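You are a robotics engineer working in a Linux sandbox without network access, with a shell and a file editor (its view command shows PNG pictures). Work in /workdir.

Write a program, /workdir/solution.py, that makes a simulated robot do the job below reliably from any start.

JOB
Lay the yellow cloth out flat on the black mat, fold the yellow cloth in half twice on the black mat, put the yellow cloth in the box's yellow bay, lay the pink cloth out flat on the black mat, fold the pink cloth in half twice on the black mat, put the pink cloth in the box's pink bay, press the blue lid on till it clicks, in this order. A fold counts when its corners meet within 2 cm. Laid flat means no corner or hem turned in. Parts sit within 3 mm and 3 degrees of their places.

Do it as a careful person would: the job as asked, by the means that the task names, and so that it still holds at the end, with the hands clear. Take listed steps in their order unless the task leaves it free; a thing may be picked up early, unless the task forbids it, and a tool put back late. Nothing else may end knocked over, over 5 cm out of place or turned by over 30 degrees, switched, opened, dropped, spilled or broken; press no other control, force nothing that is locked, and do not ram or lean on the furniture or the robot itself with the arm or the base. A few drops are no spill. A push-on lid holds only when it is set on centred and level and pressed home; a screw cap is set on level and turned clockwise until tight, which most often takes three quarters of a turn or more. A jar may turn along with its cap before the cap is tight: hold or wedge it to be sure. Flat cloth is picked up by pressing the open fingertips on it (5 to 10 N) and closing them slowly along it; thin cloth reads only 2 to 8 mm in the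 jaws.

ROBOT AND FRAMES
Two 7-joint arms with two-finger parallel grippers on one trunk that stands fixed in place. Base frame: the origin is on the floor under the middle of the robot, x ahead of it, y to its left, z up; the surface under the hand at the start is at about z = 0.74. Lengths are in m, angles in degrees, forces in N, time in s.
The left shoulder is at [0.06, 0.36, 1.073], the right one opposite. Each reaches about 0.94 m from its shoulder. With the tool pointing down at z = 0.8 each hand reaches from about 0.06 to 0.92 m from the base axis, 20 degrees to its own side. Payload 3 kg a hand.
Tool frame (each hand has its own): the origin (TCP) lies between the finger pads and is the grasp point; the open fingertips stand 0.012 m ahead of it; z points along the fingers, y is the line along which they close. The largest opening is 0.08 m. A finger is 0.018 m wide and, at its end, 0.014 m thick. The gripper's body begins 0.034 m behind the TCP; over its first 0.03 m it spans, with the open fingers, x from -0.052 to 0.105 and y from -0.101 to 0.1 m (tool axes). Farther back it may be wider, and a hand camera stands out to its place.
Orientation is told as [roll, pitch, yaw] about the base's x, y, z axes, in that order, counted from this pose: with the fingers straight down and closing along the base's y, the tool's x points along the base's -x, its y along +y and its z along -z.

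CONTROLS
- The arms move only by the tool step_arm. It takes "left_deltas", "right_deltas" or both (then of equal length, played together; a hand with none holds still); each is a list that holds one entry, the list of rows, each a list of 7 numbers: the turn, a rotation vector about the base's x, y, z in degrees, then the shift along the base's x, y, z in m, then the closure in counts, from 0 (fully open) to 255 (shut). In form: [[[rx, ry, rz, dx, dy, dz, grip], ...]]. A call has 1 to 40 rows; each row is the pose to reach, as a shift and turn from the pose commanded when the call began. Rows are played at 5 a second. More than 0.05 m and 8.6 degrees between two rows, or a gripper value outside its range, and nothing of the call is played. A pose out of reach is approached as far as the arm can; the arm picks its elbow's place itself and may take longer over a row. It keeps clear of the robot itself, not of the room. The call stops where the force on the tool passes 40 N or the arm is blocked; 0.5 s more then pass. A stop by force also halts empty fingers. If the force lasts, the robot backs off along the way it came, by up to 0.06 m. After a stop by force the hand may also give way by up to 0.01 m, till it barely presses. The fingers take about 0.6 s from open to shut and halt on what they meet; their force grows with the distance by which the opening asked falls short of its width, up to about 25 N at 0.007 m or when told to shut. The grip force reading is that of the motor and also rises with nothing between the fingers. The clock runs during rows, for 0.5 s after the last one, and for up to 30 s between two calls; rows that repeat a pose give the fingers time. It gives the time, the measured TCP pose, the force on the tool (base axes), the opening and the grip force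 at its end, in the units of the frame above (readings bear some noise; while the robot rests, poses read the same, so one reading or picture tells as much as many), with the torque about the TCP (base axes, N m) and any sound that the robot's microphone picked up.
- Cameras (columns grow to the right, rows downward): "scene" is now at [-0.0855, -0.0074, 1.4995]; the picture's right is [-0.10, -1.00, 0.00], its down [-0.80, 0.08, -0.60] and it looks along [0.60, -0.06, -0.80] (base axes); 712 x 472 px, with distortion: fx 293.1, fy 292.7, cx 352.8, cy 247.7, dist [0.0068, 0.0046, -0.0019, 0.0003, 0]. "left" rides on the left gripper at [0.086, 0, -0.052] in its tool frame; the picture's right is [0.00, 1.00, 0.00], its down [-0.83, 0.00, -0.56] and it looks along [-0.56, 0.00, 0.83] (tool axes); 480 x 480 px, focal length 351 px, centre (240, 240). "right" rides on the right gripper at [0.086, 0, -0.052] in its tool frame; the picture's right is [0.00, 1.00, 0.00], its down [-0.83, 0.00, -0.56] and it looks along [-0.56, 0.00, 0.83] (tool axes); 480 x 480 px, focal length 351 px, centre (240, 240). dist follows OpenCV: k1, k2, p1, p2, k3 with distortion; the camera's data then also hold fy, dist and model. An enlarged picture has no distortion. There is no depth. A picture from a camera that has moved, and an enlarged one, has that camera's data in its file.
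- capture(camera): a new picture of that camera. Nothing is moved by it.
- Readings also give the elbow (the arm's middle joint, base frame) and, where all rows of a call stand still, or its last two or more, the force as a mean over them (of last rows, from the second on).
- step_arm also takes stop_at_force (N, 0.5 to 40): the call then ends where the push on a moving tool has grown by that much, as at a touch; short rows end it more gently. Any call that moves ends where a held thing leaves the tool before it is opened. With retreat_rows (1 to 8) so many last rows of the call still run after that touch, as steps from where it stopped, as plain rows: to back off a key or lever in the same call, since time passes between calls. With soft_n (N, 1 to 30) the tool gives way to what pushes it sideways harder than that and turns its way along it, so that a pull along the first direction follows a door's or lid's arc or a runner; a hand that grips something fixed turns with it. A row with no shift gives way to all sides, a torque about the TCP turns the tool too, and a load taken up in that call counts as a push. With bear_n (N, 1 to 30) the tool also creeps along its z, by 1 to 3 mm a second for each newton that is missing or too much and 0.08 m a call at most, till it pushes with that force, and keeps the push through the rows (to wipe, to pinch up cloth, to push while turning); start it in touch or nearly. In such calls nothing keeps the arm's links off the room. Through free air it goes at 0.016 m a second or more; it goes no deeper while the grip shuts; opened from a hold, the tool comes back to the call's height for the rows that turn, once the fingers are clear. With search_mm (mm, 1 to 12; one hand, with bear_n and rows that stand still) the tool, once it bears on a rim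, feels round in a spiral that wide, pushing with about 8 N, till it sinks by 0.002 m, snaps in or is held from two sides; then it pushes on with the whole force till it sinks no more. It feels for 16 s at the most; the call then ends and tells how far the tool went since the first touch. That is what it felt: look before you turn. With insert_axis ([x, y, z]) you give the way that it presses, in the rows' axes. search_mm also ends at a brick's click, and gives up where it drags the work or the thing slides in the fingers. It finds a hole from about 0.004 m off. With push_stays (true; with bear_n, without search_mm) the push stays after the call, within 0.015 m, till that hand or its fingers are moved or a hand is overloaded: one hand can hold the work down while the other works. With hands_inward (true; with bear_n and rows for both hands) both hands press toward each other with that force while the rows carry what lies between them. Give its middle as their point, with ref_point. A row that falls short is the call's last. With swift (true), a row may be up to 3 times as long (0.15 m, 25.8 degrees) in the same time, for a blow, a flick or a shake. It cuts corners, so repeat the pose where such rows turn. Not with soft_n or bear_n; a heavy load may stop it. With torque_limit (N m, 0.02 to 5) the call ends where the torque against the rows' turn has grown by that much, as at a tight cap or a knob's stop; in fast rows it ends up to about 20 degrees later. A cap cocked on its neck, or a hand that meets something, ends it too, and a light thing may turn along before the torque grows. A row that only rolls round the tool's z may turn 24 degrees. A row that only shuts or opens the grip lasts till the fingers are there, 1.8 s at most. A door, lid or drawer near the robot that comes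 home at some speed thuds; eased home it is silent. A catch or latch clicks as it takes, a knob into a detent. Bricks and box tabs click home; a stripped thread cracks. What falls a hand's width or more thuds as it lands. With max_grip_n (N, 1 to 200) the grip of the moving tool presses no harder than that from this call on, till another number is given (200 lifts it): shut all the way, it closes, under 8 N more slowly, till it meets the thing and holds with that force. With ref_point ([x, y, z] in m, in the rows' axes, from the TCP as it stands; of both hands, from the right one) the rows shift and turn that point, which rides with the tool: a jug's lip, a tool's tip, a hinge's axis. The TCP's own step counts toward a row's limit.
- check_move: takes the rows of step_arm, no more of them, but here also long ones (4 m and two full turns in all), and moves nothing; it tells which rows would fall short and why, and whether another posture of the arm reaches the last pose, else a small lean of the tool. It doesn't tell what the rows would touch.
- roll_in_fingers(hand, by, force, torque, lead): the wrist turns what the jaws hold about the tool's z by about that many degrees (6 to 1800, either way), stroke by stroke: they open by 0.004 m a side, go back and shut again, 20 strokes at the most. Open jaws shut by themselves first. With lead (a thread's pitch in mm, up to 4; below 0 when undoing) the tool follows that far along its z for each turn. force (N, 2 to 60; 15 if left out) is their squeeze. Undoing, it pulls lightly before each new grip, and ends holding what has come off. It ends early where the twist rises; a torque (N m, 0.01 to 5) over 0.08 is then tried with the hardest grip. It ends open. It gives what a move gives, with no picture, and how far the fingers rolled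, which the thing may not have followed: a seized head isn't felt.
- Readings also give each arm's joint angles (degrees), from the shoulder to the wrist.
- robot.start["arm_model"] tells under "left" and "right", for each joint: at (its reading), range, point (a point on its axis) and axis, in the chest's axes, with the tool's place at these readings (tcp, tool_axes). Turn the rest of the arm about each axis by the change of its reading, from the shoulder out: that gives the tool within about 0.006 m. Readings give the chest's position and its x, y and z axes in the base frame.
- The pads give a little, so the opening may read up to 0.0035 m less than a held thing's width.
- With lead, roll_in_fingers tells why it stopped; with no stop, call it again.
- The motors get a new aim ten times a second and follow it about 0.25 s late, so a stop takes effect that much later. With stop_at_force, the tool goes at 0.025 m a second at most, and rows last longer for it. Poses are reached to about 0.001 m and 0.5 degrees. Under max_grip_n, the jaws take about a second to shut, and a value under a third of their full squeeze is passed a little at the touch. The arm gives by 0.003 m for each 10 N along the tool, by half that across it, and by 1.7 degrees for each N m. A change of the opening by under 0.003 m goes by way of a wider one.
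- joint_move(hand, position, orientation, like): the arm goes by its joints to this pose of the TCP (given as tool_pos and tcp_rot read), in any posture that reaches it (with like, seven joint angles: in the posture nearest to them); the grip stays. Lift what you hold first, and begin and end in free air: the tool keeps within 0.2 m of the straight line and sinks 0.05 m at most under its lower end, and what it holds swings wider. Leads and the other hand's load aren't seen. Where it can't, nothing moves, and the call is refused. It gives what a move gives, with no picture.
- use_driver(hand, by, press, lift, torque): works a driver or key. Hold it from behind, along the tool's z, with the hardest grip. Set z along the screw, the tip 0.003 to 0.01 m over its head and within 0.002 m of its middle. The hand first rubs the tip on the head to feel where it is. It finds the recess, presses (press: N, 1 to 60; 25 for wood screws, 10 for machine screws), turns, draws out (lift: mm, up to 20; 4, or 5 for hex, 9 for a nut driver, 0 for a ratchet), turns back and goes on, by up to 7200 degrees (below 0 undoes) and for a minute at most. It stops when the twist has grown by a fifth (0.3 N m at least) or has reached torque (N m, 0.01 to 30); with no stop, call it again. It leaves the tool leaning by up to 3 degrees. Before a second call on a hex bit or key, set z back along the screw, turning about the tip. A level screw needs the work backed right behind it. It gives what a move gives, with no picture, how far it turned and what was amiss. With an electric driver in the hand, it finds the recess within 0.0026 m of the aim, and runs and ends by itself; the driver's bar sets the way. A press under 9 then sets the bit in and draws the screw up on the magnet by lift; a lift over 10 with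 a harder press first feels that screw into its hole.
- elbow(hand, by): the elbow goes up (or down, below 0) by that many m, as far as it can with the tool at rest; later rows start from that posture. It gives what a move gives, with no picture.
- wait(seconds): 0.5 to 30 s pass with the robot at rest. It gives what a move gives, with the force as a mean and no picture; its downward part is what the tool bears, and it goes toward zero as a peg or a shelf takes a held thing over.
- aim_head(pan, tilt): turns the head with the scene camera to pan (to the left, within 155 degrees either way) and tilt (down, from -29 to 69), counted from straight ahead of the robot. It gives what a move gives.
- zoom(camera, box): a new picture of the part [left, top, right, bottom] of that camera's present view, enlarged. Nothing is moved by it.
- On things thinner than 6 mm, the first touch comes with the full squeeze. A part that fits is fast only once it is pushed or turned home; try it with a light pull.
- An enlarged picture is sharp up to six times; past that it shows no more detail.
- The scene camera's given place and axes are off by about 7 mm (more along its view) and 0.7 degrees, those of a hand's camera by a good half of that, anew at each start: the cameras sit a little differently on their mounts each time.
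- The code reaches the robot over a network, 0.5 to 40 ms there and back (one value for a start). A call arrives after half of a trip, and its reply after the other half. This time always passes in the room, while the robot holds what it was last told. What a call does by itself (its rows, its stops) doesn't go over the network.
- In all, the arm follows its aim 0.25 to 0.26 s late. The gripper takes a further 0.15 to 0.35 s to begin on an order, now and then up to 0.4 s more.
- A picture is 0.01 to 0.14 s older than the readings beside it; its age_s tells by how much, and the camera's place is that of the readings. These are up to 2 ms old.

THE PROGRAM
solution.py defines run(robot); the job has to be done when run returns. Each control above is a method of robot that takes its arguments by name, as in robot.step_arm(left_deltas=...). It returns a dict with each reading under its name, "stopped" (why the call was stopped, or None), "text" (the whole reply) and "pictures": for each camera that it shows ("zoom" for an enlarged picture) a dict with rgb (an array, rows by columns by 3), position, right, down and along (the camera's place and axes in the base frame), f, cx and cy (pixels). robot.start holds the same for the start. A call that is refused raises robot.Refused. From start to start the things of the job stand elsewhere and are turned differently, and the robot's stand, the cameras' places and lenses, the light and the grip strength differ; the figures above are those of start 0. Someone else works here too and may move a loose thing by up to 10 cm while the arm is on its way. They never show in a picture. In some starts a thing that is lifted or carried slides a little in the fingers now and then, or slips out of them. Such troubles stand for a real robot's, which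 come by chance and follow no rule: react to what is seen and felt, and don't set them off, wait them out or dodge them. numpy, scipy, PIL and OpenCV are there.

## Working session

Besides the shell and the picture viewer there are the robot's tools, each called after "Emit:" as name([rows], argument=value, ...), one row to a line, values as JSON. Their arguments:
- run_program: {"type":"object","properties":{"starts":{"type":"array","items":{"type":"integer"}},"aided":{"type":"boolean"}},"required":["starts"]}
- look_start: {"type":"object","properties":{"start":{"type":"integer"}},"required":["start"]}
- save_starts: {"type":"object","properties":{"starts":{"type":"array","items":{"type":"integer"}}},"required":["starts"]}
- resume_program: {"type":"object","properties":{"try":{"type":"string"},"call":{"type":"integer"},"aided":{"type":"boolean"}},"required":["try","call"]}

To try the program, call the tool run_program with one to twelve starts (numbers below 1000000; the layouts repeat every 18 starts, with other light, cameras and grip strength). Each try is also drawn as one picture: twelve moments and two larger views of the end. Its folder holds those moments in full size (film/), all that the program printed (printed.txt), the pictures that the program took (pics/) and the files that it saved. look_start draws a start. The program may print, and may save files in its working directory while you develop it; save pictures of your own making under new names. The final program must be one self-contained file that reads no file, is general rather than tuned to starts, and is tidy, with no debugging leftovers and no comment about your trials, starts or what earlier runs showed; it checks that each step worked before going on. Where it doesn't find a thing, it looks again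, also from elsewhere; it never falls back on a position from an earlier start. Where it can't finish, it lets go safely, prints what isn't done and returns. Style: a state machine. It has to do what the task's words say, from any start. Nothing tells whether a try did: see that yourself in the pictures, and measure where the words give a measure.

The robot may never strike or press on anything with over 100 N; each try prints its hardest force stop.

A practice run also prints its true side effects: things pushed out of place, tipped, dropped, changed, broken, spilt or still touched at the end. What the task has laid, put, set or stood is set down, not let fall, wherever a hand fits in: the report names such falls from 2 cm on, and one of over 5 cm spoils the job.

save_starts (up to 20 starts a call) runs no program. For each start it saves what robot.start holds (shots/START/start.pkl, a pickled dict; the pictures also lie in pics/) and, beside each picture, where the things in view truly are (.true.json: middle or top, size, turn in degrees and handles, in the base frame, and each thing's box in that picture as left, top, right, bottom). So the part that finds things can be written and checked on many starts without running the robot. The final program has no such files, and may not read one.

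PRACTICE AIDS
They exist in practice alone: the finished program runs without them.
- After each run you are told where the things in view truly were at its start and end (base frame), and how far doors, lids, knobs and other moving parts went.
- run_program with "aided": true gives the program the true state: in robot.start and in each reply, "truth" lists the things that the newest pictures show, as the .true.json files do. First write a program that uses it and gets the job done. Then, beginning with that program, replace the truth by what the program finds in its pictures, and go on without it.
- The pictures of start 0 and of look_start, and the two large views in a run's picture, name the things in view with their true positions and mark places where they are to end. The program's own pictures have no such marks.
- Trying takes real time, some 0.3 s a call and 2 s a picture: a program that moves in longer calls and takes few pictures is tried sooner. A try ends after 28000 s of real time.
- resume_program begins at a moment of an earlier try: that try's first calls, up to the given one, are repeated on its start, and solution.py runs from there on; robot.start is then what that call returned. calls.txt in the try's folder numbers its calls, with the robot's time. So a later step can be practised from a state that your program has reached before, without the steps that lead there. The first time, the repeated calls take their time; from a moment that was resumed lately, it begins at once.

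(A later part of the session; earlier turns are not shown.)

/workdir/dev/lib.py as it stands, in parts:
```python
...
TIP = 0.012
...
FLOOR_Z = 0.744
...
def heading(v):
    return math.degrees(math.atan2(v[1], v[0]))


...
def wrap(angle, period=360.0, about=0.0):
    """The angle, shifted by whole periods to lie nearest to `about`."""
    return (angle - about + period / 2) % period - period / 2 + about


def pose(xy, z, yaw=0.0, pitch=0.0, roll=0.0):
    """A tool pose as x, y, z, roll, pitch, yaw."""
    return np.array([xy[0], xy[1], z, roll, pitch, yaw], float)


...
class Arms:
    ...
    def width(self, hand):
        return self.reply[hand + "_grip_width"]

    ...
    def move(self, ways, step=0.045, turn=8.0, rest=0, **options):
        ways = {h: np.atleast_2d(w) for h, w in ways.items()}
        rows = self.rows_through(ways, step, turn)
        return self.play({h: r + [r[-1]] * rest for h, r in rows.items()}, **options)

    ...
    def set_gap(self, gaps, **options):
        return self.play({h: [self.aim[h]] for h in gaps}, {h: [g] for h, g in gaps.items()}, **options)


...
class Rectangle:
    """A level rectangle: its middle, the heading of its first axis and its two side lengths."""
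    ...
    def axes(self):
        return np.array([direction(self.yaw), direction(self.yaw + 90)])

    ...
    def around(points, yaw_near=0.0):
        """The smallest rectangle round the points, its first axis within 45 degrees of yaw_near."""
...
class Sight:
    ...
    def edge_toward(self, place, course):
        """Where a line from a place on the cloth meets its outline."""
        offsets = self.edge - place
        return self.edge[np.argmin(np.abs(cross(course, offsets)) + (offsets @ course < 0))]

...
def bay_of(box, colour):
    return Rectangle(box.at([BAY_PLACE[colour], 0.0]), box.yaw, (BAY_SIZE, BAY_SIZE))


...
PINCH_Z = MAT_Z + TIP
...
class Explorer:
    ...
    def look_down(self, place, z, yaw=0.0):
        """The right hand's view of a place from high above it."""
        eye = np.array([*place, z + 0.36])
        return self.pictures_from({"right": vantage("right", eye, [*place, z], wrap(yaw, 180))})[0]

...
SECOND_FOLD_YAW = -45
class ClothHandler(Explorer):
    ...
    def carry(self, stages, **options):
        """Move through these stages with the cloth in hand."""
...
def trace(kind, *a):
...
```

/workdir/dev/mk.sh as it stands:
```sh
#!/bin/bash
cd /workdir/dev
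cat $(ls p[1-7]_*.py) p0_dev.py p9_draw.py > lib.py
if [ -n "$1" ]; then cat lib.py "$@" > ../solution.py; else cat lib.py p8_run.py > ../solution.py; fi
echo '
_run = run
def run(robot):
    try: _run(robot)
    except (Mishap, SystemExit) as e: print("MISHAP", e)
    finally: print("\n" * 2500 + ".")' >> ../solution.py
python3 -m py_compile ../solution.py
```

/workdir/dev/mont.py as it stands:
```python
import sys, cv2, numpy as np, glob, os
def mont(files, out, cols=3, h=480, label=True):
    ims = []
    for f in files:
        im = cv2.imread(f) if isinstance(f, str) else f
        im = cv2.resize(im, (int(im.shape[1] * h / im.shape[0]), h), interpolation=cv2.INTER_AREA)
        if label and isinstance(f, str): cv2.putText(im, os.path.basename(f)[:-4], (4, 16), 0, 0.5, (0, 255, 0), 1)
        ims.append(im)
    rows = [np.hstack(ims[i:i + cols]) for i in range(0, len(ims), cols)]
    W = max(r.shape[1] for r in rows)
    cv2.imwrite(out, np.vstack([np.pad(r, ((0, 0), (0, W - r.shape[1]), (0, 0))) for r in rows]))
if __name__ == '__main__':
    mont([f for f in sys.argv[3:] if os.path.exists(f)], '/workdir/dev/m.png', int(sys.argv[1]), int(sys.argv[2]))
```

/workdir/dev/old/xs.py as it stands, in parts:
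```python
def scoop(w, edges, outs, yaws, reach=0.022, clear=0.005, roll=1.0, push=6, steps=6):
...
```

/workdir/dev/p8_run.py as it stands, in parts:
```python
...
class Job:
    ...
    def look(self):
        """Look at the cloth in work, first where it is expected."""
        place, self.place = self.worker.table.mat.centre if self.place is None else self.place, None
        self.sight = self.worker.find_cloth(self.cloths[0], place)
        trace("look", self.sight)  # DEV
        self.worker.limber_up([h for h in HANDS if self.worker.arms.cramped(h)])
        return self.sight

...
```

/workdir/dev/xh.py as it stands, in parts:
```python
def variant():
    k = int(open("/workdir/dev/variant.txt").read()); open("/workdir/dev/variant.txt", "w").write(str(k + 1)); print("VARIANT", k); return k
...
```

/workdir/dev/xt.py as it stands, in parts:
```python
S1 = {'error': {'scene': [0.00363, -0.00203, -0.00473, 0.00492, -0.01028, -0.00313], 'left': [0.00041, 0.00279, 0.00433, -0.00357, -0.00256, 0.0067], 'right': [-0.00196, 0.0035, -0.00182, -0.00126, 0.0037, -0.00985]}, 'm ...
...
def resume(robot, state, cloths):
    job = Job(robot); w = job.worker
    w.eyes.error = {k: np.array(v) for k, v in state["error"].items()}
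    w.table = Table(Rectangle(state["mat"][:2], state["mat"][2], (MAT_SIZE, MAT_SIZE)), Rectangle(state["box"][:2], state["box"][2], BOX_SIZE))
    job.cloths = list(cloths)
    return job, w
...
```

```bash
cd /workdir/dev; for f in xt.py xh.py xc.py xs.py e55.py e58.py t13.py load.py xk.py; do echo "#### $f"; cat $f; done
```

```text
#### xt.py

S1 = {'error': {'scene': [0.00363, -0.00203, -0.00473, 0.00492, -0.01028, -0.00313], 'left': [0.00041, 0.00279, 0.00433, -0.00357, -0.00256, 0.0067], 'right': [-0.00196, 0.0035, -0.00182, -0.00126, 0.0037, -0.00985]}, 'mat': [0.544, 0.0705, 0.31], 'box': [0.555, -0.205, 0.0]}
S0 = {'error': {'scene': [-0.0063, -0.00619, -0.00329, 0.01815, 0.00926, 0.01978], 'left': [-0.00043, -0.00214, 0.00124, -0.00494, -0.00038, -0.00154], 'right': [-0.0039, -0.0004, 0.00313, -0.00106, 0.00121, 0.0051]}, 'mat': [0.4454, 0.0194, -0.48], 'box': [0.455, -0.254, -0.49]}
S4 = {'error': {'scene': [0.00132, -0.00994, -0.00424, -0.0001, -0.00843, -0.00048], 'left': [0.00081, 0.00146, -6e-05, -0.00612, 0.00415, -0.00239], 'right': [-0.00317, -0.0028, 0.00219, 0.00191, 0.00336, 0.0007]}, 'mat': [0.6454, 0.069, 0.14], 'box': [0.655, -0.2058, 0.13]}
_W = [0]
def resume(robot, state, cloths):
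    job = Job(robot); w = job.worker
    w.eyes.error = {k: np.array(v) for k, v in state["error"].items()}
    w.table = Table(Rectangle(state["mat"][:2], state["mat"][2], (MAT_SIZE, MAT_SIZE)), Rectangle(state["box"][:2], state["box"][2], BOX_SIZE))
    job.cloths = list(cloths)
    return job, w
def own(w, h, n=""):
    _W[0] += 1; _write("%02d_w%02d%s" % (_N[0], _W[0], n), w.eyes.capture(h).rgb)
def near_view(w, target, z=0.76, half=0.1):
    if not hasattr(w, "scene"): w.scene = w.eyes.capture("scene")
    _W[0] += 1; _write("%02d_w%02d" % (_N[0], _W[0]), w.eyes.zoom_on(w.scene, with_height(Rectangle(target, 0, (2 * half, 2 * half)).corners(), z)).rgb)
def side_view(w, c, az, h="left", elev=25, d=0.2, half=0.075, z=0.748):
    eye = np.array([*(c + direction(az) * d * math.cos(math.radians(elev))), z + d * math.sin(math.radians(elev))])
    w.pictures_from({h: aimed(eye, [*c, z], wrap(az + 180, 360, -SIDE[h] * 45))})
    v = w.eyes.capture(h); v = w.eyes.zoom_on(v, with_height(np.array([c + perp(direction(az)) * half, c - perp(direction(az)) * half]), z))
    _W[0] += 1; _write("%02d_w%02d" % (_N[0], _W[0]), v.rgb[::-1, ::-1][120:360])
def tips_pic(w, n=""):
    _W[0] += 1; _write("%02d_w%02d%s" % (_N[0], _W[0], n), w.eyes.zoom("left", [150, 270, 330, 450]).rgb[:330])
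def land(w, job, lean=22, back=0.10, tilt=0, views=True):
    arms = w.arms
    pair = Pair({h: Grip(arms.aim[h][:2]) for h in HANDS}, lean=lean)
    half = CLOTH_SIZE / 2; yaw = SECOND_FOLD_YAW; forward = direction(yaw); centre = w.table.mat.centre + [0.01, 0.0]
    w.carry([pair.at(pair.centre, pair.yaw, half + 0.015)], step=0.03); own(w, "left"); print("hang", [arms.width(h) for h in HANDS])
    start = centre - forward * (half / 2 + back)
    w.carry(pair.swing(start, yaw, (half + 0.015,) * 2)[1:], rest=3)
    w.carry([{h: leaned(p, -forward, tilt) for h, p in pair.at(centre + forward * (half / 2 - a), yaw, z).items()} for a, z in ((0.055, 0.03), (0.02, 0.018), (0.006, 0.008))], step=0.025)
    own(w, "left")
    arms.set_gap({h: 0.03 for h in HANDS}); own(w, "left")
    arms.move({h: [arms.shifted(h, *(forward * 0.012), 0.012), arms.shifted(h, *(forward * 0.02), 0.08)] for h in HANDS})
    s = job.look(); trace("shape", "packet", s); print("call", w.arms.reply["time_s"])
    r = Rectangle.around(s.edge, SECOND_FOLD_YAW)
    if views: side_view(w, r.at([0, 0.06]), 45)
S22 = {'error': {'scene': [0.00276, -0.00661, 0.00235, 0.00537, -0.01363, -0.00023], 'left': [-0.00129, -0.00264, -0.00228, 0.00718, 0.00467, 0.0002], 'right': [0.00151, 0.00296, 0.00188, -0.00629, 0.0021, 0.00442]}, 'mat': [0.6464, 0.0703, -0.04], 'box': [0.6562, -0.2044, -0.02]}
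S18 = {'error': {'scene': [0.00395, -0.00605, 0.00611, 0.0057, 0.00589, 0.00324], 'left': [0.00132, -0.00105, -0.00889, -0.00033, -0.00198, 0.00732], 'right': [-0.00033, 0.00215, 0.00392, -0.00254, 0.00328, 0.00505]}, 'mat': [0.4444, 0.0204, -0.15], 'box': [0.4543, -0.2541, -0.18]}
S100 = {'error': {'scene': [0.00047, -0.00228, -0.00097, 0.00447, 0.00764, -0.00136], 'left': [-0.00049, -0.00211, 0.01299, -0.00092, -0.00225, 0.0004], 'right': [-0.0047, 0.00361, -0.00776, 0.00452, 0.00239, -0.00613]}, 'mat': [0.5947, 0.0697, 0.07], 'box': [0.6045, -0.2048, 0.03]}
S101 = {'error': {'scene': [0.0002, -0.00164, 0.00727, 0.00143, 0.00077, -0.0129], 'left': [-0.00316, -0.00136, -0.00377, -0.00201, -0.00161, -0.00409], 'right': [0.00194, 0.00242, 0.00194, -0.00533, 0.0012, -0.00518]}, 'mat': [0.6443, 0.12, -0.03], 'box': [0.654, -0.1545, -0.09]}
#### xh.py
def variant():
    k = int(open("/workdir/dev/variant.txt").read()); open("/workdir/dev/variant.txt", "w").write(str(k + 1)); print("VARIANT", k); return k
def wide_pic(w):
    _O[0] += 1; cv2.imwrite("%02d_own%02d.jpg" % (_N[0], _O[0]), w.eyes.zoom("left", [90, 170, 390, 470]).rgb[60:400, :, ::-1])
def see_hem(w, colour, hem, inward):
    yaw = wrap(heading(inward), about=-90)
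    whole = w.pictures_from({"left": aimed([*(hem - inward * 0.04), MAT_Z + 0.17], [*hem, MAT_Z], yaw)})[0]
    close = w.eyes.zoom_on(whole, with_height(Rectangle(hem, yaw, (0.06, 0.09)).corners(), MAT_Z))
    upper, square, bared = bared_hem(close, colour, hem, inward); print("bared %.4f" % bared, round(wrap(heading(square) - yaw), 1))
    return upper, square, bared
def hem_pose(upper, square, back, lean):
    return leaned(pose(upper - square * back, PINCH_Z + 0.008 * math.sin(math.radians(lean)), wrap(heading(square), about=-90)), square, lean)
def hem_trial(w, p, gap, push, strokes, grip=200, undo=True):
    arms = w.arms; h = "left"
    arms.set_gap({h: gap}, max_grip_n=200)
    if arms.aim[h][2] > 0.83: w.go_to({h: above(p, 0.075)})
    w.set_fingertips({h: rolled(p, strokes[0][0])}, push)
    roll = strokes[0][0]
    for r, g in strokes:
        if r != roll:
            arms.play({h: [rolled(arms.aim[h], r - roll)] * 3}, bear_n=push); roll = r
        lv = lever(w, h)
        for _ in range(3):
            if arms.play({h: [arms.aim[h]]}, {h: [g]}, bear_n=push, max_grip_n=grip): break
        print("  stroke", r, g, "lever %.3f" % lv, "w", arms.width(h), arms.force(h).round()); wide_pic(w)
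    arms.move({h: arms.shifted(h, dz=0.015)}, rest=2); print("  lifted", arms.width(h)); wide_pic(w)
    if undo:
        arms.move({h: above(p, 0.005)}); w.touch_down([h])
        for _ in range(3):
            if arms.play({h: [arms.aim[h]]}, {h: [gap]}, bear_n=5, max_grip_n=200): break
        arms.move({h: drawn_back(arms.aim[h], 0.03)}); wide_pic(w)
def strip_frame(job):
    sight = job.look(); hem, spine = sight.side_middles(FIRST_FOLD_YAW - 90); inward = unit(spine - hem)
    return hem - BEND_ALLOWANCE * perp(inward), inward
def ear_pic(job, c0, n=""):
    s = job.look(); c, depth = s.missing_corner(); print("EAR", n, c.round(3), round(depth, 4), is_flat(s))
    c0 = min(s.rectangle.corners(), key=lambda q: dist(q, c0)); out = unit(c0 - s.centre); _W[0] += 1
    _write("%02d_w%02d%s" % (_N[0], _W[0], n), s.views[1].from_above(Grid(c0 - out * 0.06, 0.07, 0.0004), MAT_Z + 0.003))
    return s, c, depth, unit(c - s.centre)
def rub(w, h, a, b, push=4, lean=0, turn=0):
    go = unit(b - a); yaw = wrap(heading(go) + turn, 180, -SIDE[h] * 45)
    w.slide(*({h: trailing(p, yaw, go, lean)} for p in (a, b)), push=push)
def lever(w, h):
    y = tool_axes(w.arms.aim[h])[:2, 1]
    return -float(np.array(w.arms.reply[h + "_moment"])[:2] @ perp(y)) / max(w.arms.force(h)[2], 1)
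def watch(w, centre, az=50, d=0.26, elev=28):
    eye = np.array([*(centre + direction(az) * d * math.cos(math.radians(elev))), MAT_Z + d * math.sin(math.radians(elev))])
    return aimed(eye, [*centre, MAT_Z + 0.02], wrap(az + 180, 360, -45))
def snap(w, n="", x=(0, 480), y=(170, 350)):
    _W[0] += 1; _write("%02d_w%02d%s" % (_N[0], _W[0], n), w.eyes.capture("left").rgb[::-1, ::-1][y[0]:y[1], x[0]:x[1]])
def scoop2(w, point, out, yaw, reach, lean, push=6, clear=0.007, h="right"):
    arms, gap = w.arms, reach + clear
    p = leaned(pose(point + out * (clear - gap / 2), PINCH_Z + 0.002, yaw), -out, lean)
    w.set_jaws({h: gap}); w.go_to({h: above(p, 0.07)}); w.set_fingertips({h: p}, push)
    start = arms.aim[h]; print("lever %.0f z %.4f" % (1000 * lever(w, h), start[2]), arms.force(h).round(), end=" ")
    for _ in range(3):
        gaps = [g for g in np.linspace(gap, 0, 7)[1:] if g < arms.width(h) - 0.002] or [0.0]
        rows = [start + [*(-out * (gap - g) / 2), 0, 0, 0, 0] for g in gaps]
        if arms.play({h: rows}, {h: gaps}, bear_n=push, max_grip_n=2 * CLOTH_GRIP_N): break
    arms.play({h: [arms.aim[h]] * 2}); print("scooped", arms.width(h))
#### xc.py
def corner_set(w, c, out, h, n="", offs=(0.05, 0.12)):
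    views = []
    for d in offs:
        v = w.pictures_from({h: vantage(h, np.array([*(c + out * d), 0.97]), [*(c - out * 0.02), 0.748])})[0]
        views.append(w.eyes.zoom_on(v, with_height(Rectangle(c - out * 0.025, 0, (0.1, 0.1)).corners(), 0.748)))
    trace("save", "corners", dict(views=views, c=c, out=out))
    u, v = np.meshgrid(np.arange(-0.015, 0.07, 0.00025), np.arange(-0.015, 0.07, 0.00025))
    a, b = -direction(heading(out) + 45), -direction(heading(out) - 45)
    im = np.hstack([z.sample(c + u[..., None] * a + v[..., None] * b, 0.748) for z in views]).copy()
    cv2.line(im, (5, 5), (85, 5), (0, 255, 0), 2)
    _write("%02d_c%s" % (_N[0], n), im)
def nudge(w, h, c, out, shift, inset=0.04, push=2.5, lean=15):
    go = unit(shift); yaw = wrap(heading(go), 180, -SIDE[h] * 45)
    a = c - out * inset
    w.slide(*({h: trailing(p, yaw, go, lean) + [0, 0, 0.005, 0, 0, 0]} for p in (a, a + shift)), push=push)
#### xs.py
def scoop3(w, point, out, reach, lean, push=6):
    arms, gap = w.arms, reach + 0.007
    p = leaned(pose(point + out * (gap / 2 - reach), PINCH_Z + 0.003, wrap(heading(out) + 90, 180)), -out, lean)
    w.set_jaws({"right": gap}); w.go_to({"right": above(p, 0.07)}); w.set_fingertips({"right": p}, push)
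    print("@ lever %.0f" % (1000 * lever(w, "right")), arms.measured("right")[2:].round(4))
    w.work_jaws_along("right", 0.012, -out * (gap - 0.008) / 2, push)
    w.work_jaws(["right"], 0.0, push, 2 * CLOTH_GRIP_N)
    print("scooped", arms.width("right")); trace("own", w, "right")
def stow3(w, sight, colour, reach, lean, hang=0.115, look=True, side=0.0):
    arms = w.arms; box = w.table.box
    packet = Rectangle.around(sight.edge, SECOND_FOLD_YAW); out = -packet.axes[1]
    bay = bay_of(box, colour); course = -box.axes[1]
    scoop3(w, sight.edge_toward(packet.centre + side * packet.axes[0], out), out, reach, lean)
    held = arms.aim["right"]; yaw = held[5] + wrap(heading(course) - heading(out)); end = 0.068 - reach
    def at(along, z): return {"right": pose(bay.centre + course * along, FLOOR_Z + TIP + z, yaw)}
    def pic():
        if look: _W[0] += 1; _write("%02d_w%02d" % (_N[0], _W[0]), w.eyes.zoom("left", [100, 100, 380, 380]).rgb[::-1, ::-1])
    w.carry([{"right": pose(held[:2] - out * 0.01, PINCH_Z + 0.05, held[5])}, {"right": pose(held[:2] - out * 0.03, PINCH_Z + hang, held[5])}], step=0.025)
    w.carry([at(-0.13, hang)], step=0.03, rest=3); print("hang", arms.width("right"))
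    if look:
        eye = np.array([*(bay.centre + [-0.27, 0.2]), 0.90]); tgt = [*(bay.centre + [0, 0.06]), 0.79]
        arms.move({"left": [pose((0.35, 0.3), 1.05), aimed(eye, tgt, -40)]}, rest=2)
    pic()
    w.carry([at(*p) for p in ((-0.09, 0.105), (-0.06, 0.09), (-0.015, 0.065), (end - 0.012, 0.045))], step=0.025); pic()
    w.carry([at(*p) for p in ((end, 0.028), (end + 0.002, 0.012))], step=0.025); pic()
    arms.set_gap({"right": 0.02}); pic()
    arms.move({"right": [at(end + 0.018, 0.02)["right"], at(end + 0.022, 0.04)["right"], at(end + 0.04, 0.05)["right"], at(end + 0.04, 0.1)["right"]]}, step=0.015); pic()
def packet_ready(job, w):
    for _ in range(4):
        try: w.fold_strip(job.look()); break
        except Mishap as e: print(e)
    s = job.look(); trace("shape", "packet", s)
    r = Rectangle.around(s.edge, SECOND_FOLD_YAW); c = r.corners()[1]; out = unit(c - r.centre)
    nudge(w, "left", c, out, out * 0.012)
    corner_set(w, c, out, "left", "nudged", (0.05,))
    s = job.look(); trace("shape", "packet", s)
    return s
def scoop4(w, point, out, reach, stack, push, clear=0.006, shut=0.010, h="right", stride=0.005):
    arms, gap = w.arms, reach + clear; yaw = wrap(heading(out) + 90, 180)
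    def at(g, z): return leaned(pose(point + out * (g / 2 - reach), z, yaw), -out, math.degrees(stack / (g + 0.014)))
    w.set_jaws({h: gap}); p = at(gap, PINCH_Z + 0.001); w.go_to({h: above(p, 0.07)}); w.set_fingertips({h: p}, push)
    m = arms.measured(h); print("@ lever %.0f" % (1000 * lever(w, h)), "z %.4f" % m[2], "roll %.1f/%.1f" % (m[3], p[3]), "off %.1f" % (1000 * (m[:2] - p[:2]) @ out))
    gaps = list(np.linspace(gap, shut, round((gap - shut) / stride) + 1))
    arms.play({h: [at(g, m[2]) for g in gaps]}, {h: gaps[1:] + [shut]}, bear_n=push, max_grip_n=200)
    m = arms.measured(h); print("@ lever %.0f" % (1000 * lever(w, h)), "z %.4f" % m[2], "roll %.1f" % m[3], "w", arms.width(h), bool(arms.reply["stopped"]))
    w.work_jaws([h], 0.0, 4, 2 * CLOTH_GRIP_N)
    print("scooped", arms.width(h))
def fold4(job, w, reach, stack, push, side=0.0, over_by=0.002, **kw):
    arms = w.arms; sight = job.look(); strip = Rectangle.around(sight.edge, SECOND_FOLD_YAW); out = strip.axes[0]
    near, far = (sight.edge_toward(strip.centre + side * strip.axes[1], sense * out) for sense in (1, -1))
    radius, yaw = dist(near, far) / 2 - reach, wrap(heading(out) + 90, 180)
    def over(along, height, lean): return leaned(pose((near + far) / 2 - out * along, PINCH_Z + height, yaw), -out, lean)
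    scoop4(w, near, out, reach, stack, push, **kw)
    w.carry([{"right": over(a, z, 4)} for a, z in ((0.012 - radius, 0.022), (-0.4 * radius, 0.045))], step=0.02)
    v = w.eyes.capture("right"); trace("save", "lifted", dict(view=v, near=near, out=out)); _write("%02d_mid" % _N[0], v.rgb); print("mid", arms.width("right"))
    w.carry([{"right": over(a, z, 4)} for a, z in ((0.0, 0.05), (0.6 * radius, 0.04), (radius + over_by, 0.016))], step=0.02)
    arms.set_gap({"right": 0.045})
    arms.move({"right": [over(radius + a, z, 8) for a, z in ((0.035, 0.018), (0.06, 0.022), (0.065, 0.08))]}, step=0.015)
    s = job.look(); trace("shape", "packet", s); return s
def stow5(w, sight, colour, depth, gap, look=True, hang=0.165, sense=-1):
    arms = w.arms; box = w.table.box
    packet = Rectangle.around(sight.edge, SECOND_FOLD_YAW); tip = packet.corners()[3]; out = unit(tip - packet.centre)
    bay = bay_of(box, colour); course = direction(wrap(box.yaw, 180) - 90 + sense * 45)
    p = pose(tip - out * depth, PINCH_Z, wrap(heading(out), 180, 90))
    w.set_jaws({"right": gap}); w.go_to({"right": above(p, 0.07)}); w.set_fingertips({"right": p}); trace("own", w, "right")
    w.close_on_cloth(["right"]); trace("own", w, "right")
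    held = arms.aim["right"]; yaw = held[5] + wrap(heading(course) - heading(out)); end = 0.091 - depth
    def at(along, z): return {"right": pose(bay.centre + course * along, FLOOR_Z + TIP + z, yaw)}
    def pic():
        if look: _W[0] += 1; _write("%02d_w%02d" % (_N[0], _W[0]), w.eyes.zoom("left", [70, 70, 410, 410]).rgb[::-1, ::-1])
    w.carry([{"right": pose(held[:2] - out * 0.02, PINCH_Z + 0.08, held[5])}, {"right": pose(held[:2] - out * 0.05, PINCH_Z + hang + 0.01, held[5])}], step=0.025)
    w.carry([at(-0.15, hang)], step=0.03, rest=3); print("hang", arms.width("right"))
    if look:
        eye = np.array([*(bay.centre + [-0.29, 0.22]), 0.92]); tgt = [*(bay.centre + [0.02, 0.06]), 0.81]
        arms.move({"left": [pose((0.35, 0.3), 1.05), aimed(eye, tgt, -40)]}, rest=2)
    pic()
    w.carry([at(*p) for p in ((-0.11, 0.135), (-0.05, 0.095))], step=0.025); pic()
    w.carry([at(*p) for p in ((0.0, 0.07), (end - 0.015, 0.045))], step=0.025); pic()
    w.carry([at(*p) for p in ((end, 0.028), (end + 0.002, 0.012))], step=0.025); pic()
    arms.set_gap({"right": 0.03}); pic()
    w.lift_off(["right"]); pic()
#### e55.py
def stow2(w, sight, colour, reach, hang, path, look=True):
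    arms = w.arms; box = w.table.box
    packet = Rectangle.around(sight.edge, SECOND_FOLD_YAW); out = packet.axes[0]
    bay = bay_of(box, colour); course = -box.axes[1]
    w.scoop(sight.edge_toward(packet.centre, out), out, reach)
    held = arms.aim["right"]; yaw = held[5] + wrap(heading(course) - heading(out))
    def at(along, z): return {"right": pose(bay.centre + course * along, FLOOR_Z + TIP + z, yaw)}
    def pic():
        if look: _W[0] += 1; _write("%02d_w%02d" % (_N[0], _W[0]), w.eyes.zoom("left", [100, 100, 380, 380]).rgb[::-1, ::-1])
    w.carry([{"right": pose(held[:2] - out * 0.01, PINCH_Z + 0.05, held[5])}, {"right": pose(held[:2] - out * 0.03, PINCH_Z + hang, held[5])}], step=0.025)
    w.carry([at(-0.13, hang)], step=0.03, rest=3)
    if look:
        eye = np.array([*(bay.centre + [-0.27, 0.2]), 0.90]); tgt = [*(bay.centre + [0, 0.06]), 0.79]
        arms.move({"left": [pose((0.35, 0.3), 1.05), aimed(eye, tgt, -40)]}, rest=2)
    pic()
    for k in range(0, len(path), 2):
        w.carry([at(*p) for p in path[k:k + 2]], step=0.025); pic()
    w.touch_down(["right"], 4)
    w.work_jaws_along("right", reach, -course * (reach - 0.005) / 2, 4); pic()
    w.lift_off(["right"])
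PATH = [(-0.09, 0.10), (-0.06, 0.085), (-0.015, 0.06), (0.022, 0.045), (0.04, 0.028), (0.043, 0.012)]
def run(robot):
    job, w = resume(robot, S1, ["pink"]); k = variant(); arms = w.arms
    for _ in range(3):
        try: w.fold_strip(job.look()); break
        except Mishap as e: print(e)
    s = job.look(); trace("shape", "packet", s)
    r = Rectangle.around(s.edge, SECOND_FOLD_YAW); c = r.corners()[1]; out = unit(c - r.centre)
    nudge(w, "left", c, out, out * 0.012)
    corner_set(w, c, out, "left", "nudged", (0.05,))
    s = job.look(); trace("shape", "packet", s)
    stow2(w, s, "pink", 0.042, 0.11, PATH); bay = bay_of(w.table.box, "pink")
    view = w.look_down(bay.centre, FLOOR_Z, bay.yaw); trace("inbay", w, view, bay)
#### e58.py
VAR = [(0.022, 0.066), (0.022, 0.04), (0.016, 0.054)]
def run(robot):
    job, w = resume(robot, S1, ["pink"]); v = VAR[variant()]; print(v)
    s = job.look(); trace("shape", "packet", s)
    stow5(w, s, "pink", *v); bay = bay_of(w.table.box, "pink")
    view = w.look_down(bay.centre, FLOOR_Z, bay.yaw); trace("inbay", w, view, bay)
#### t13.py
from load import *
import glob
fs = sorted(glob.glob('../runs/*/*inbay.pkl'))
ims=[]
for f in fs:
    d = load(f)
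    if "bay" not in d: continue
    if not any(k in f for k in ("093","098","119","121","122")): continue
    v, bay = d["fine"], d["bay"]
    g = Grid(bay.centre, 0.085, 0.0004)
    rgb = v.from_above(g, FLOOR_Z + 0.005)
    grey = np.log(rgb.astype(np.float32).sum(2) + 10)
    band = cv2.GaussianBlur(grey, (0,0), 1.0) - cv2.GaussianBlur(grey, (0,0), 3.0)
    ims.append(np.vstack([rgb, np.repeat(np.clip(128 + band * 2500, 0, 255).astype(np.uint8)[..., None], 3, 2)]))
show(np.hstack(ims[:5]))
#### load.py
import pickle, cv2, numpy as np
import lib
def load(path):
    def back(o):
        if isinstance(o, tuple) and len(o) == 2 and o[0] == 'View':
            v = lib.View.__new__(lib.View); v.__dict__.update(o[1]); v.rgb = cv2.imdecode(v.rgb, 1); return v
        if isinstance(o, tuple) and len(o) == 2 and o[0] == 'Rect':
            v = lib.Rectangle.__new__(lib.Rectangle); v.__dict__.update(o[1]); return v
        if isinstance(o, (list, tuple)): return [back(i) for i in o]
        if isinstance(o, dict): return {k: back(v) for k, v in o.items()}
        return o
    return back(pickle.load(open(path, 'rb')))
def show(im, name='m'): cv2.imwrite(f'/workdir/dev/{name}.png', im[..., ::-1] if im.ndim == 3 else im)
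#### xk.py
def knot_pic(job, c0, n=""):
    s = job.look(); e = s.worst_corner()
    c = min(s.rectangle.corners(), key=lambda q: dist(q, c0)); out = unit(c - s.centre); c = max(s.edge, key=lambda p: p @ out) - 0.01 * out
    _W[0] += 1; im = np.hstack([v.from_above(Grid(c, 0.03, 0.00025), MAT_Z + 0.004) for v in s.views])
    _write("%02d_k%02d%s" % (_N[0], _W[0], n), im)
    print("@ KNOT", n, e.corner.round(3), round(e.depth, 4), "area %.4f" % s.area); return s, e
def plough(w, e, d, push, lean, start=0.04, turn=0, pin=0.16, end=-0.004, side=0.0, h="right"):
    """stroke in direction d over the flap tip"""
    o = "left" if h == "right" else "right"
    tip = e.corner - 0.016 * e.out + side * perp(d)
    a, b = tip - d * start, tip + d * 0.025
    yaw = wrap(heading(d) + turn, 180, 45 if h == "right" else -45)
    pinp = tip - d * 0.2 - e.out * 0.01
    first, last = ({h: trailing(p, yaw, d, lean), o: pose(pinp, PINCH_Z, wrap(heading(d), 180, -45 if h == "right" else 45))} for p in (a, b))
    print("suits", w.table.suits(first), w.table.suits(last))
    w.slide(first, last, push=push)
```

```bash
cd /workdir/dev; ./mk.sh; sed -i '1s/.*/from load import *\nfrom lib import */' t13.py; rm -f m.png; python3 t13.py; ls ../runs/*/*inbay.pkl
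```

```text
../runs/056_start1/05_inbay.pkl
../runs/075_start22/34_inbay.pkl
../runs/078_start1/02_inbay.pkl
../runs/079_start1/02_inbay.pkl
../runs/081_start19/15_inbay.pkl
../runs/093_start1/05_inbay.pkl
../runs/094_start1/03_inbay.pkl
../runs/095_start1/03_inbay.pkl
../runs/096_start1/03_inbay.pkl
../runs/097_start1/03_inbay.pkl
../runs/098_start1/03_inbay.pkl
../runs/099_start1/03_inbay.pkl
../runs/100_start1/03_inbay.pkl
../runs/101_start1/03_inbay.pkl
../runs/102_start1/03_inbay.pkl
../runs/103_start1/03_inbay.pkl
../runs/107_start1/03_inbay.pkl
../runs/108_start1/03_inbay.pkl
../runs/119_start100/31_inbay.pkl
../runs/119_start100/47_inbay.pkl
../runs/121_start1/06_inbay.pkl
../runs/122_start1/07_inbay.pkl
../runs/123_start1/07_inbay.pkl
../runs/128_start1/02_inbay.pkl
```

View /workdir/dev/m.png

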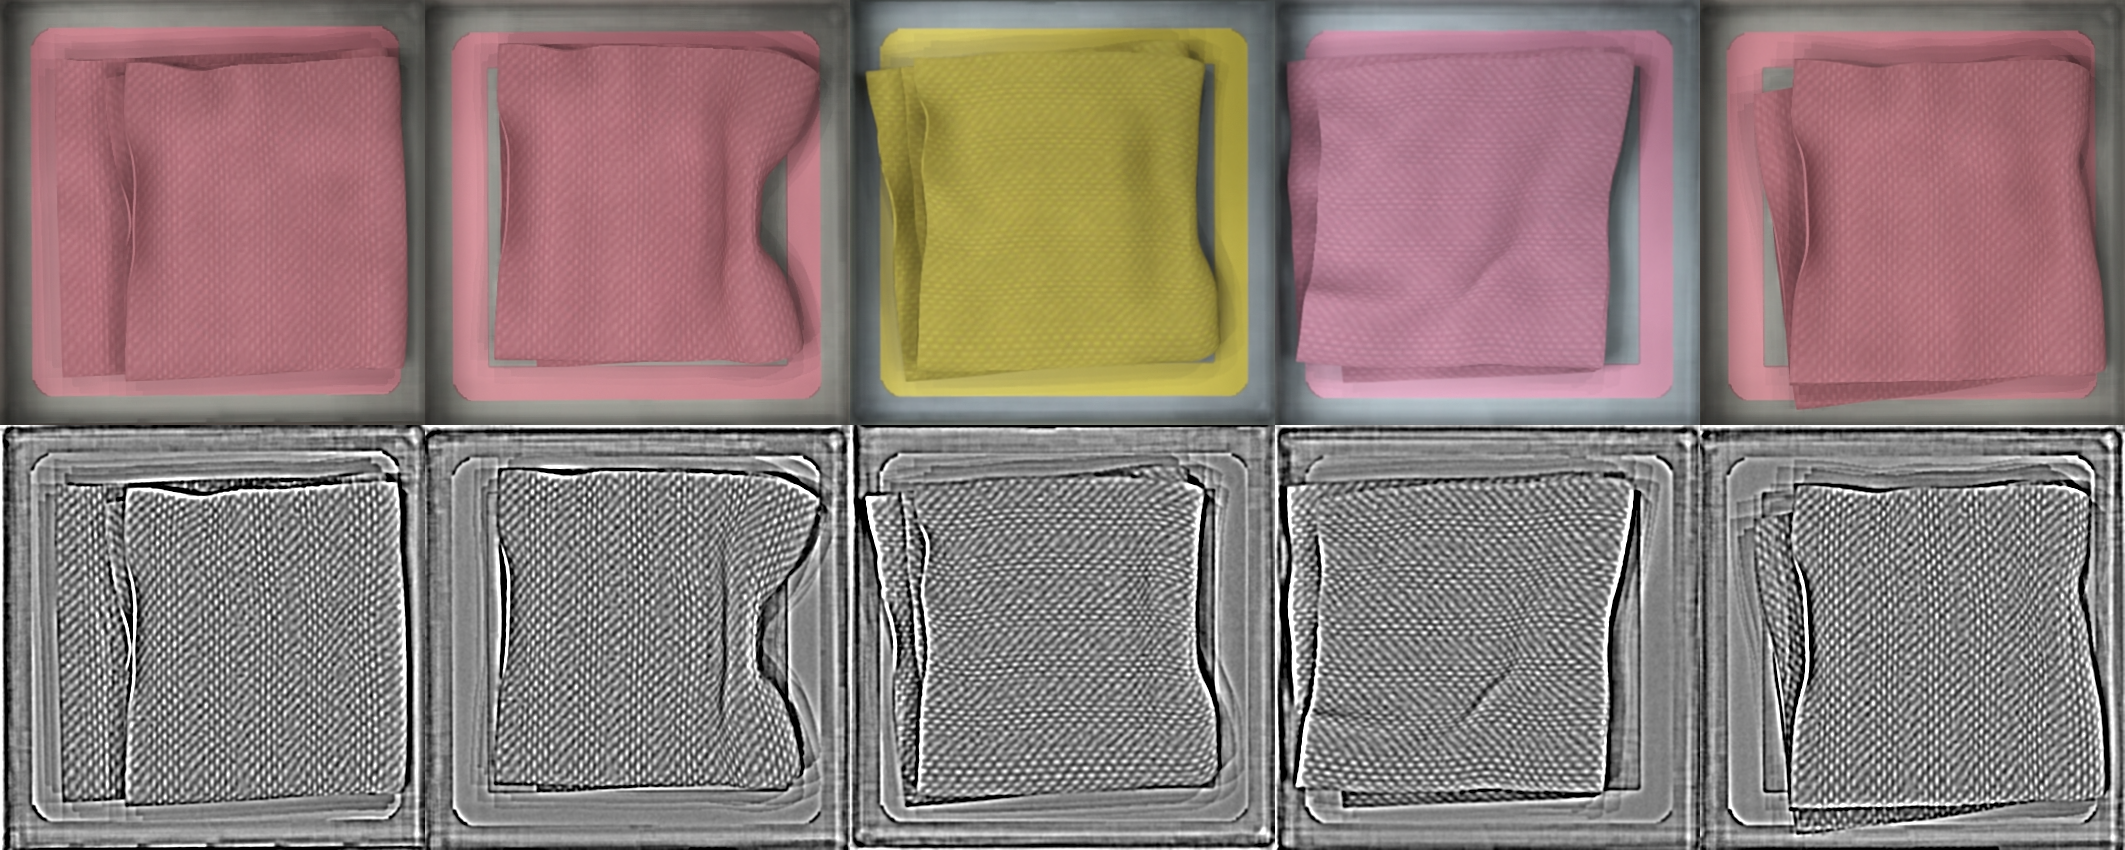

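```bash
cd /workdir/dev; mkdir -p old/v8; cp p*.py old/v8/
cat > e59.py <<'E'
def stow6(w, sight, colour, reach, side=0.0, look=False):
    arms = w.arms; box = w.table.box
    packet = Rectangle.around(sight.edge, SECOND_FOLD_YAW); out = packet.axes[0]
    bay = bay_of(box, colour); course = -box.axes[1]
    w.scoop(sight.edge_toward(packet.centre + side * packet.axes[1], out), out, reach)
    held = arms.aim["right"]; yaw = held[5] + wrap(heading(course) - heading(out)); end = 0.069 - reach; hang = 0.148 - reach
    def at(along, z): return {"right": pose(bay.centre + course * along, FLOOR_Z + TIP + z, yaw)}
    w.carry([{"right": pose(held[:2] - out * 0.01, PINCH_Z + 0.05, held[5])}, {"right": pose(held[:2] - out * 0.03, PINCH_Z + hang, held[5])}], step=0.025)
    w.carry([at(-0.13, hang)], step=0.03, rest=3); print("hang", arms.width("right"))
    w.carry([at(*p) for p in ((-0.09, hang - 0.01), (-0.06, 0.085), (-0.015, 0.06), (end - 0.012, 0.045), (end, 0.028), (end + 0.002, 0.012))], step=0.025)
    arms.set_gap({"right": 0.02})
    arms.move({"right": [at(*p)["right"] for p in ((0.054, 0.02), (0.056, 0.042), (0.08, 0.046), (0.08, 0.1))]}, step=0.015)
VAR = [(0.022, 0), (0.028, 0), (0.034, 0), (0.025, 0.005), (0.031, -0.005), (0.019, 0)]
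def run(robot):
    job, w = resume(robot, S1, ["pink"]); v = VAR[variant()]; print(v)
    s = job.look(); trace("shape", "packet", s)
    stow6(w, s, "pink", *v); bay = bay_of(w.table.box, "pink")
    view = w.look_down(bay.centre, FLOOR_Z, bay.yaw); trace("inbay", w, view, bay)
E
echo 0 > variant.txt; ./mk.sh p8_run.py xt.py xh.py xc.py xs.py e59.py; cat log.sh show.sh last.sh
```

```text
#!/bin/bash
grep -v '^   \. \|^saved\|RESTORE\|^ *\.$\|^ *$\|^spot\|^calib\|^outline\|^span\|^lifted\|^widths+\|^lies_at' $1/printed.txt | sed -E 's/STATE flatten [0-9]+ t/F/; s/STATE //; s/ +area 0\.0([0-9]{3}) \[([0-9. ]+)\] yaw.*fill ([0-9.]+) at.*/a\1/; s/flat\? stray, sides, skew/f?/; s/widths/w/; s/0\.00?//g' | cut -c1-${2:-70} | tr '\n' ';' | tr -s ' ' | cut -c1-${3:-5000}; echo
grep 'STOP\|out of reach' $1/printed.txt | grep -v 'as much as\|has grown\|passed its limit at [1-6] N\|passed its limit at 1.5' | sed 's/the readings are.*//; s/approached as far as the arm can//; s/g[0-9]* //g; s/stopped in//; s/the force on the tool passed its limit//' | cut -c1-230 | head -${4:-6}
#!/bin/bash
# show.sh cols h [dir] [exclude regex]
d=${3:-$(ls -d ../runs/* | tail -1)}; echo $d; ./log.sh $d; python3 mont.py $1 $2 $(ls -tr $d/*.jpg | grep -v "${4:-_hem}"); date
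#!/bin/bash
# last.sh n cols h
rm -f m.png; F=""; for d in $(ls -d ../runs/* | tail -$1); do ./log.sh $d; grep '^ *area' $d/printed.txt | tail -1; F="$F $(ls -tr $d/*.jpg)"; done; python3 mont.py $2 $3 $F; date
```

Emit:
resume_program(try="122_start1", call=336)

```text
start 1: the program ran to its end; ended at 404 s after 23 calls; force stops 0; side effects: none; picture: runs/129_start1/film.png
truly, at the start (base frame, m): yellow cloth middle [0.449, 0.402, 0.761]; black mat top [0.545, 0.07, 0.742], turned -90.0 degrees; box's yellow bay top [0.467, -0.205, 0.744], turned -90.0 degrees; pink cloth middle [0.72, 0.404, 0.755]; box's pink bay top [0.642, -0.205, 0.744], turned -90.0 degrees; blue lid middle [0.555, -0.412, 0.757], turned -93.0 degrees; grey wipe box middle [0.555, -0.205, 0.76], turned -90.0 degrees; folded work t-shirt middle [0.575, 0.728, 0.769], turned -89.0 degrees; folded work t-shirt middle [0.571, 0.718, 0.749], turned -91.0 degrees
truly, at the end (base frame, m): yellow cloth middle [0.449, 0.402, 0.761]; black mat top [0.545, 0.07, 0.742], turned -90.0 degrees; box's yellow bay top [0.467, -0.205, 0.744], turned -90.0 degrees; pink cloth middle [0.643, -0.207, 0.75]; box's pink bay top [0.642, -0.205, 0.744], turned -90.0 degrees; blue lid middle [0.555, -0.412, 0.757], turned -93.0 degrees; grey wipe box middle [0.555, -0.205, 0.76], turned -90.0 degrees; folded work t-shirt middle [0.575, 0.728, 0.769], turned -89.0 degrees; folded work t-shirt middle [0.571, 0.718, 0.749], turned -91.0 degrees




























































































































































































































































































































































































































































































































































































































































































































































































































































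





































































































































































































































































































































































































































































































































































































































































































































































































































































































































































































































































































































































































































































































































































































































































































































































































































































































































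.
```

Emit:
resume_program(try="122_start1", call=336)

```text
start 1: the program ran to its end; ended at 397 s after 23 calls; force stops 0; side effects: none; picture: runs/130_start1/film.png
truly, at the start (base frame, m): yellow cloth middle [0.449, 0.402, 0.761]; black mat top [0.545, 0.07, 0.742], turned -90.0 degrees; box's yellow bay top [0.467, -0.205, 0.744], turned -90.0 degrees; pink cloth middle [0.72, 0.404, 0.755]; box's pink bay top [0.642, -0.205, 0.744], turned -90.0 degrees; blue lid middle [0.555, -0.412, 0.757], turned -93.0 degrees; grey wipe box middle [0.555, -0.205, 0.76], turned -90.0 degrees; folded work t-shirt middle [0.575, 0.728, 0.769], turned -89.0 degrees; folded work t-shirt middle [0.571, 0.718, 0.749], turned -91.0 degrees
truly, at the end (base frame, m): yellow cloth middle [0.449, 0.402, 0.761]; black mat top [0.545, 0.07, 0.742], turned -90.0 degrees; box's yellow bay top [0.467, -0.205, 0.744], turned -90.0 degrees; pink cloth middle [0.633, -0.169, 0.76]; box's pink bay top [0.642, -0.205, 0.744], turned -90.0 degrees; blue lid middle [0.555, -0.412, 0.757], turned -93.0 degrees; grey wipe box middle [0.555, -0.205, 0.76], turned -90.0 degrees; folded work t-shirt middle [0.575, 0.728, 0.769], turned -89.0 degrees; folded work t-shirt middle [0.571, 0.718, 0.749], turned -91.0 degrees













































































































































































































































































































































































































































































































































































































































































































































































































































































































































































































































































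




















































































































































































































































































































































































































































































































































































































































































































































































































































































































































































































































































































































































































































































































































































































































































































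.
```

Emit:
resume_program(try="122_start1", call=336)

```text
start 1: the program ran to its end; ended at 400 s after 23 calls; force stops 0; side effects: none; picture: runs/131_start1/film.png
truly, at the start (base frame, m): yellow cloth middle [0.449, 0.402, 0.761]; black mat top [0.545, 0.07, 0.742], turned -90.0 degrees; box's yellow bay top [0.467, -0.205, 0.744], turned -90.0 degrees; pink cloth middle [0.72, 0.404, 0.755]; box's pink bay top [0.642, -0.205, 0.744], turned -90.0 degrees; blue lid middle [0.555, -0.412, 0.757], turned -93.0 degrees; grey wipe box middle [0.555, -0.205, 0.76], turned -90.0 degrees; folded work t-shirt middle [0.575, 0.728, 0.769], turned -89.0 degrees; folded work t-shirt middle [0.571, 0.718, 0.749], turned -91.0 degrees
truly, at the end (base frame, m): yellow cloth middle [0.449, 0.402, 0.761]; black mat top [0.545, 0.07, 0.742], turned -90.0 degrees; box's yellow bay top [0.467, -0.205, 0.744], turned -90.0 degrees; pink cloth middle [0.629, -0.176, 0.759]; box's pink bay top [0.642, -0.205, 0.744], turned -90.0 degrees; blue lid middle [0.555, -0.412, 0.757], turned -93.0 degrees; grey wipe box middle [0.555, -0.205, 0.76], turned -90.0 degrees; folded work t-shirt middle [0.575, 0.728, 0.769], turned -89.0 degrees; folded work t-shirt middle [0.571, 0.718, 0.749], turned -91.0 degrees












































































































































































































































































































































































































































































































































































































































































































































































































































































































































































































































































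





















































































































































































































































































































































































































































































































































































































































































































































































































































































































































































































































































































































































































































































































































































































































































































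.
```

```bash
cd /workdir/dev; ./last.sh 3 3 400
```

```text
VARIANT 0;(22, 0);a163;scooped 91;hang 43;

   area 0.0163 [0.1304 0.1289] yaw -40 fill 0.967 at [0.507 0.102]
VARIANT 1;(28, 0);a163;scooped 102;hang 99;

   . t=383.5 r18 L [0.452, 0.48, 1.08] [0, 0, 0] F[0, 0, 1] w0.0802 e[-0.01, 0.43, 1.38] R [0.542, 0.074, 0.758] [3, 0, 50] F[1, -1, 2] w0.0121 e[0.26, -0.16, 1.24] {'bear_n': 6, 'max_grip_n': 200} STOP: row 6 (right hand): the he
   area 0.0163 [0.1304 0.129 ] yaw -40 fill 0.967 at [0.507 0.102]
VARIANT 2;(34, 0);a163;scooped 102;hang 26;

   area 0.0163 [0.1304 0.1291] yaw -40 fill 0.968 at [0.507 0.102]
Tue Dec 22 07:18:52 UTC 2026
```

View /workdir/dev/m.png

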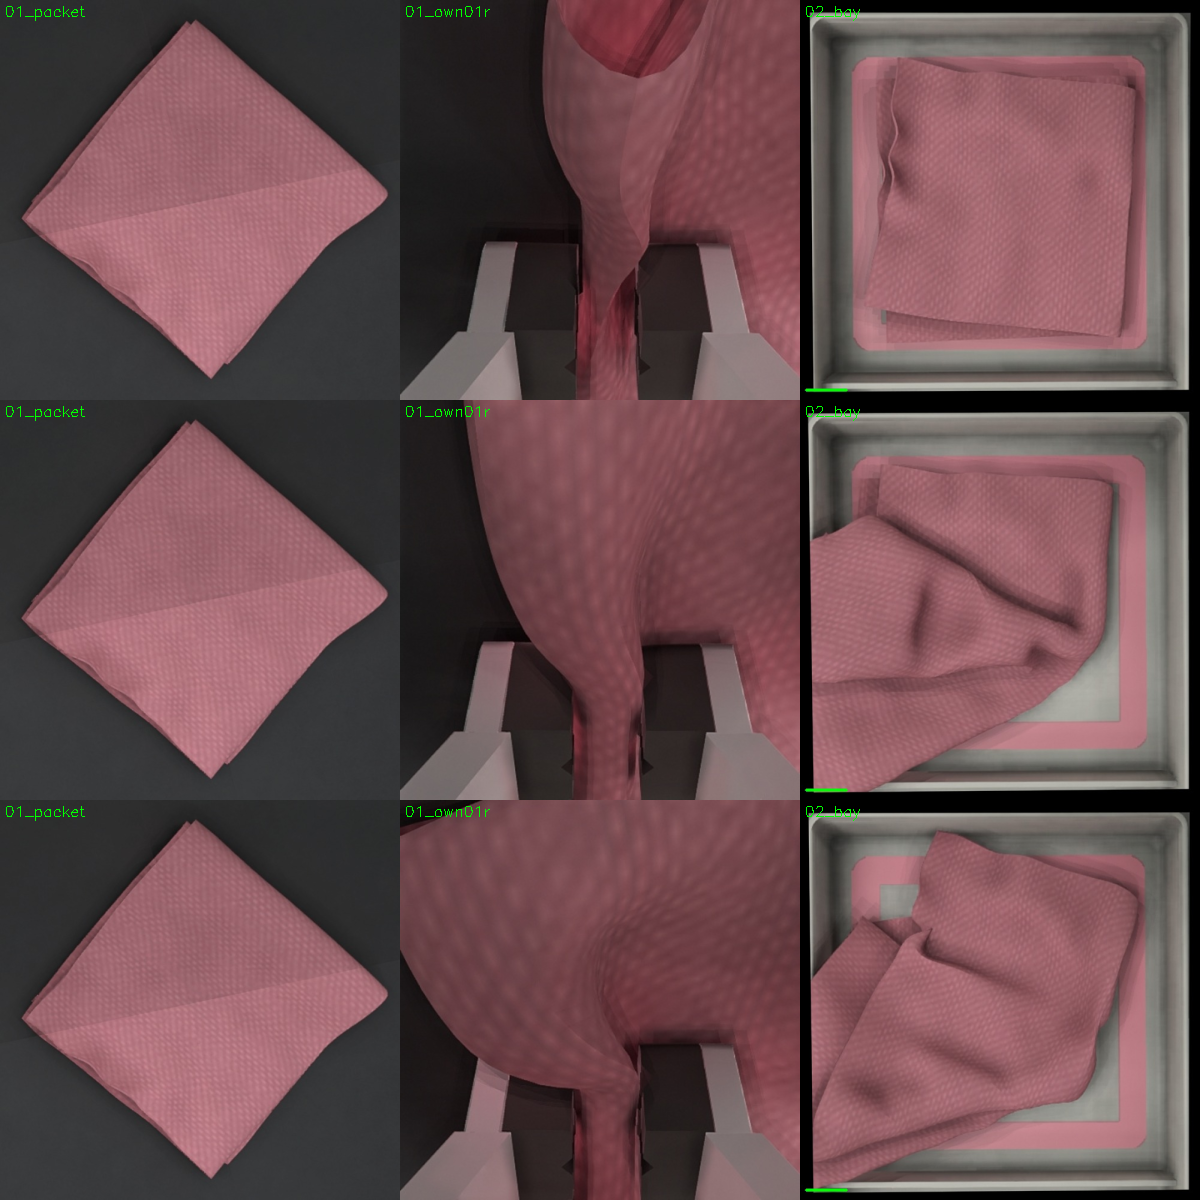

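```bash
cd /workdir/dev; ls ../runs/130_start1/film; grep '^   \. ' ../runs/130_start1/printed.txt | sed 's/L \[.*\] R/R/' | cut -c1-260 | tail -22; rm -f m.png; python3 mont.py 4 330 $(ls ../runs/130_start1/film/* | head -12)
```

```text
00_371s.png
01_371s.png
02_371s.png
03_392s.png
04_392s.png
05_392s.png
06_392s.png
07_392s.png
08_392s.png
09_397s.png
10_397s.png
11_397s.png
   . t=374.1 r1 R [0.567, -0.048, 1.036] [25, 33, 0] F[0, 1, 0] w0.0801 g0 e[0.23, -0.28, 1.34] {'swift': True} 
   . t=377.9 r8 R [0.567, -0.048, 1.035] [25, 33, 0] F[1, 1, 0] w0.0353 g0 e[0.23, -0.28, 1.34] {'max_grip_n': 200} 
   . t=379.2 r9 R [0.55, 0.069, 0.828] [4, 0, 50] F[2, 0, 0] w0.0353 g0 e[0.25, -0.19, 1.28] {'swift': True} 
   . t=380.5 r11 R [0.546, 0.068, 0.761] [4, 0, 50] F[0, 0, 0] w0.0353 g0 e[0.26, -0.16, 1.24]  
   . t=381.6 r13 R [0.546, 0.068, 0.756] [4, 0, 50] F[-2, -2, 5] w0.0356 g0 e[0.26, -0.17, 1.24] {'bear_n': 6} 
   . t=383.5 r18 R [0.542, 0.074, 0.758] [3, 0, 50] F[1, -1, 2] w0.0121 g2 e[0.26, -0.16, 1.24] {'bear_n': 6, 'max_grip_n': 200} STOP:stopped in row 6 (right hand): the held thing left the tool; the commanded pose is now the measured one
   . t=384.8 r21 R [0.542, 0.074, 0.757] [4, -1, 50] F[0, -1, 6] w0.0102 g19 e[0.26, -0.16, 1.24] {'bear_n': 6, 'max_grip_n': 18} 
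   . t=386.3 r26 R [0.519, 0.092, 0.873] [0, 0, 50] F[0, 0, 0] w0.0101 g18 e[0.21, -0.18, 1.3]  
   . t=388.8 r31 R [0.642, -0.076, 0.874] [0, 0, 0] F[-1, 0, 0] w0.0099 g17 e[0.25, -0.21, 1.3]  
   . t=391.7 r37 R [0.643, -0.247, 0.766] [0, 0, 0] F[0, -1, 0] w0.0099 g17 e[0.29, -0.25, 1.27]  
   . t=392.8 r39 R [0.643, -0.247, 0.766] [0, 0, 0] F[0, 0, 0] w0.0195 g0 e[0.29, -0.25, 1.27]  
   . t=395.3 r41 R [0.642, -0.285, 0.854] [0, 0, 0] F[0, 0, 1] w0.0195 g0 e[0.26, -0.28, 1.32]  
   . t=396.9 r42 R [0.678, -0.208, 1.01] [0, 33, 0] F[0, -1, 0] w0.0793 g0 e[0.33, -0.28, 1.24] {'swift': True} 
```

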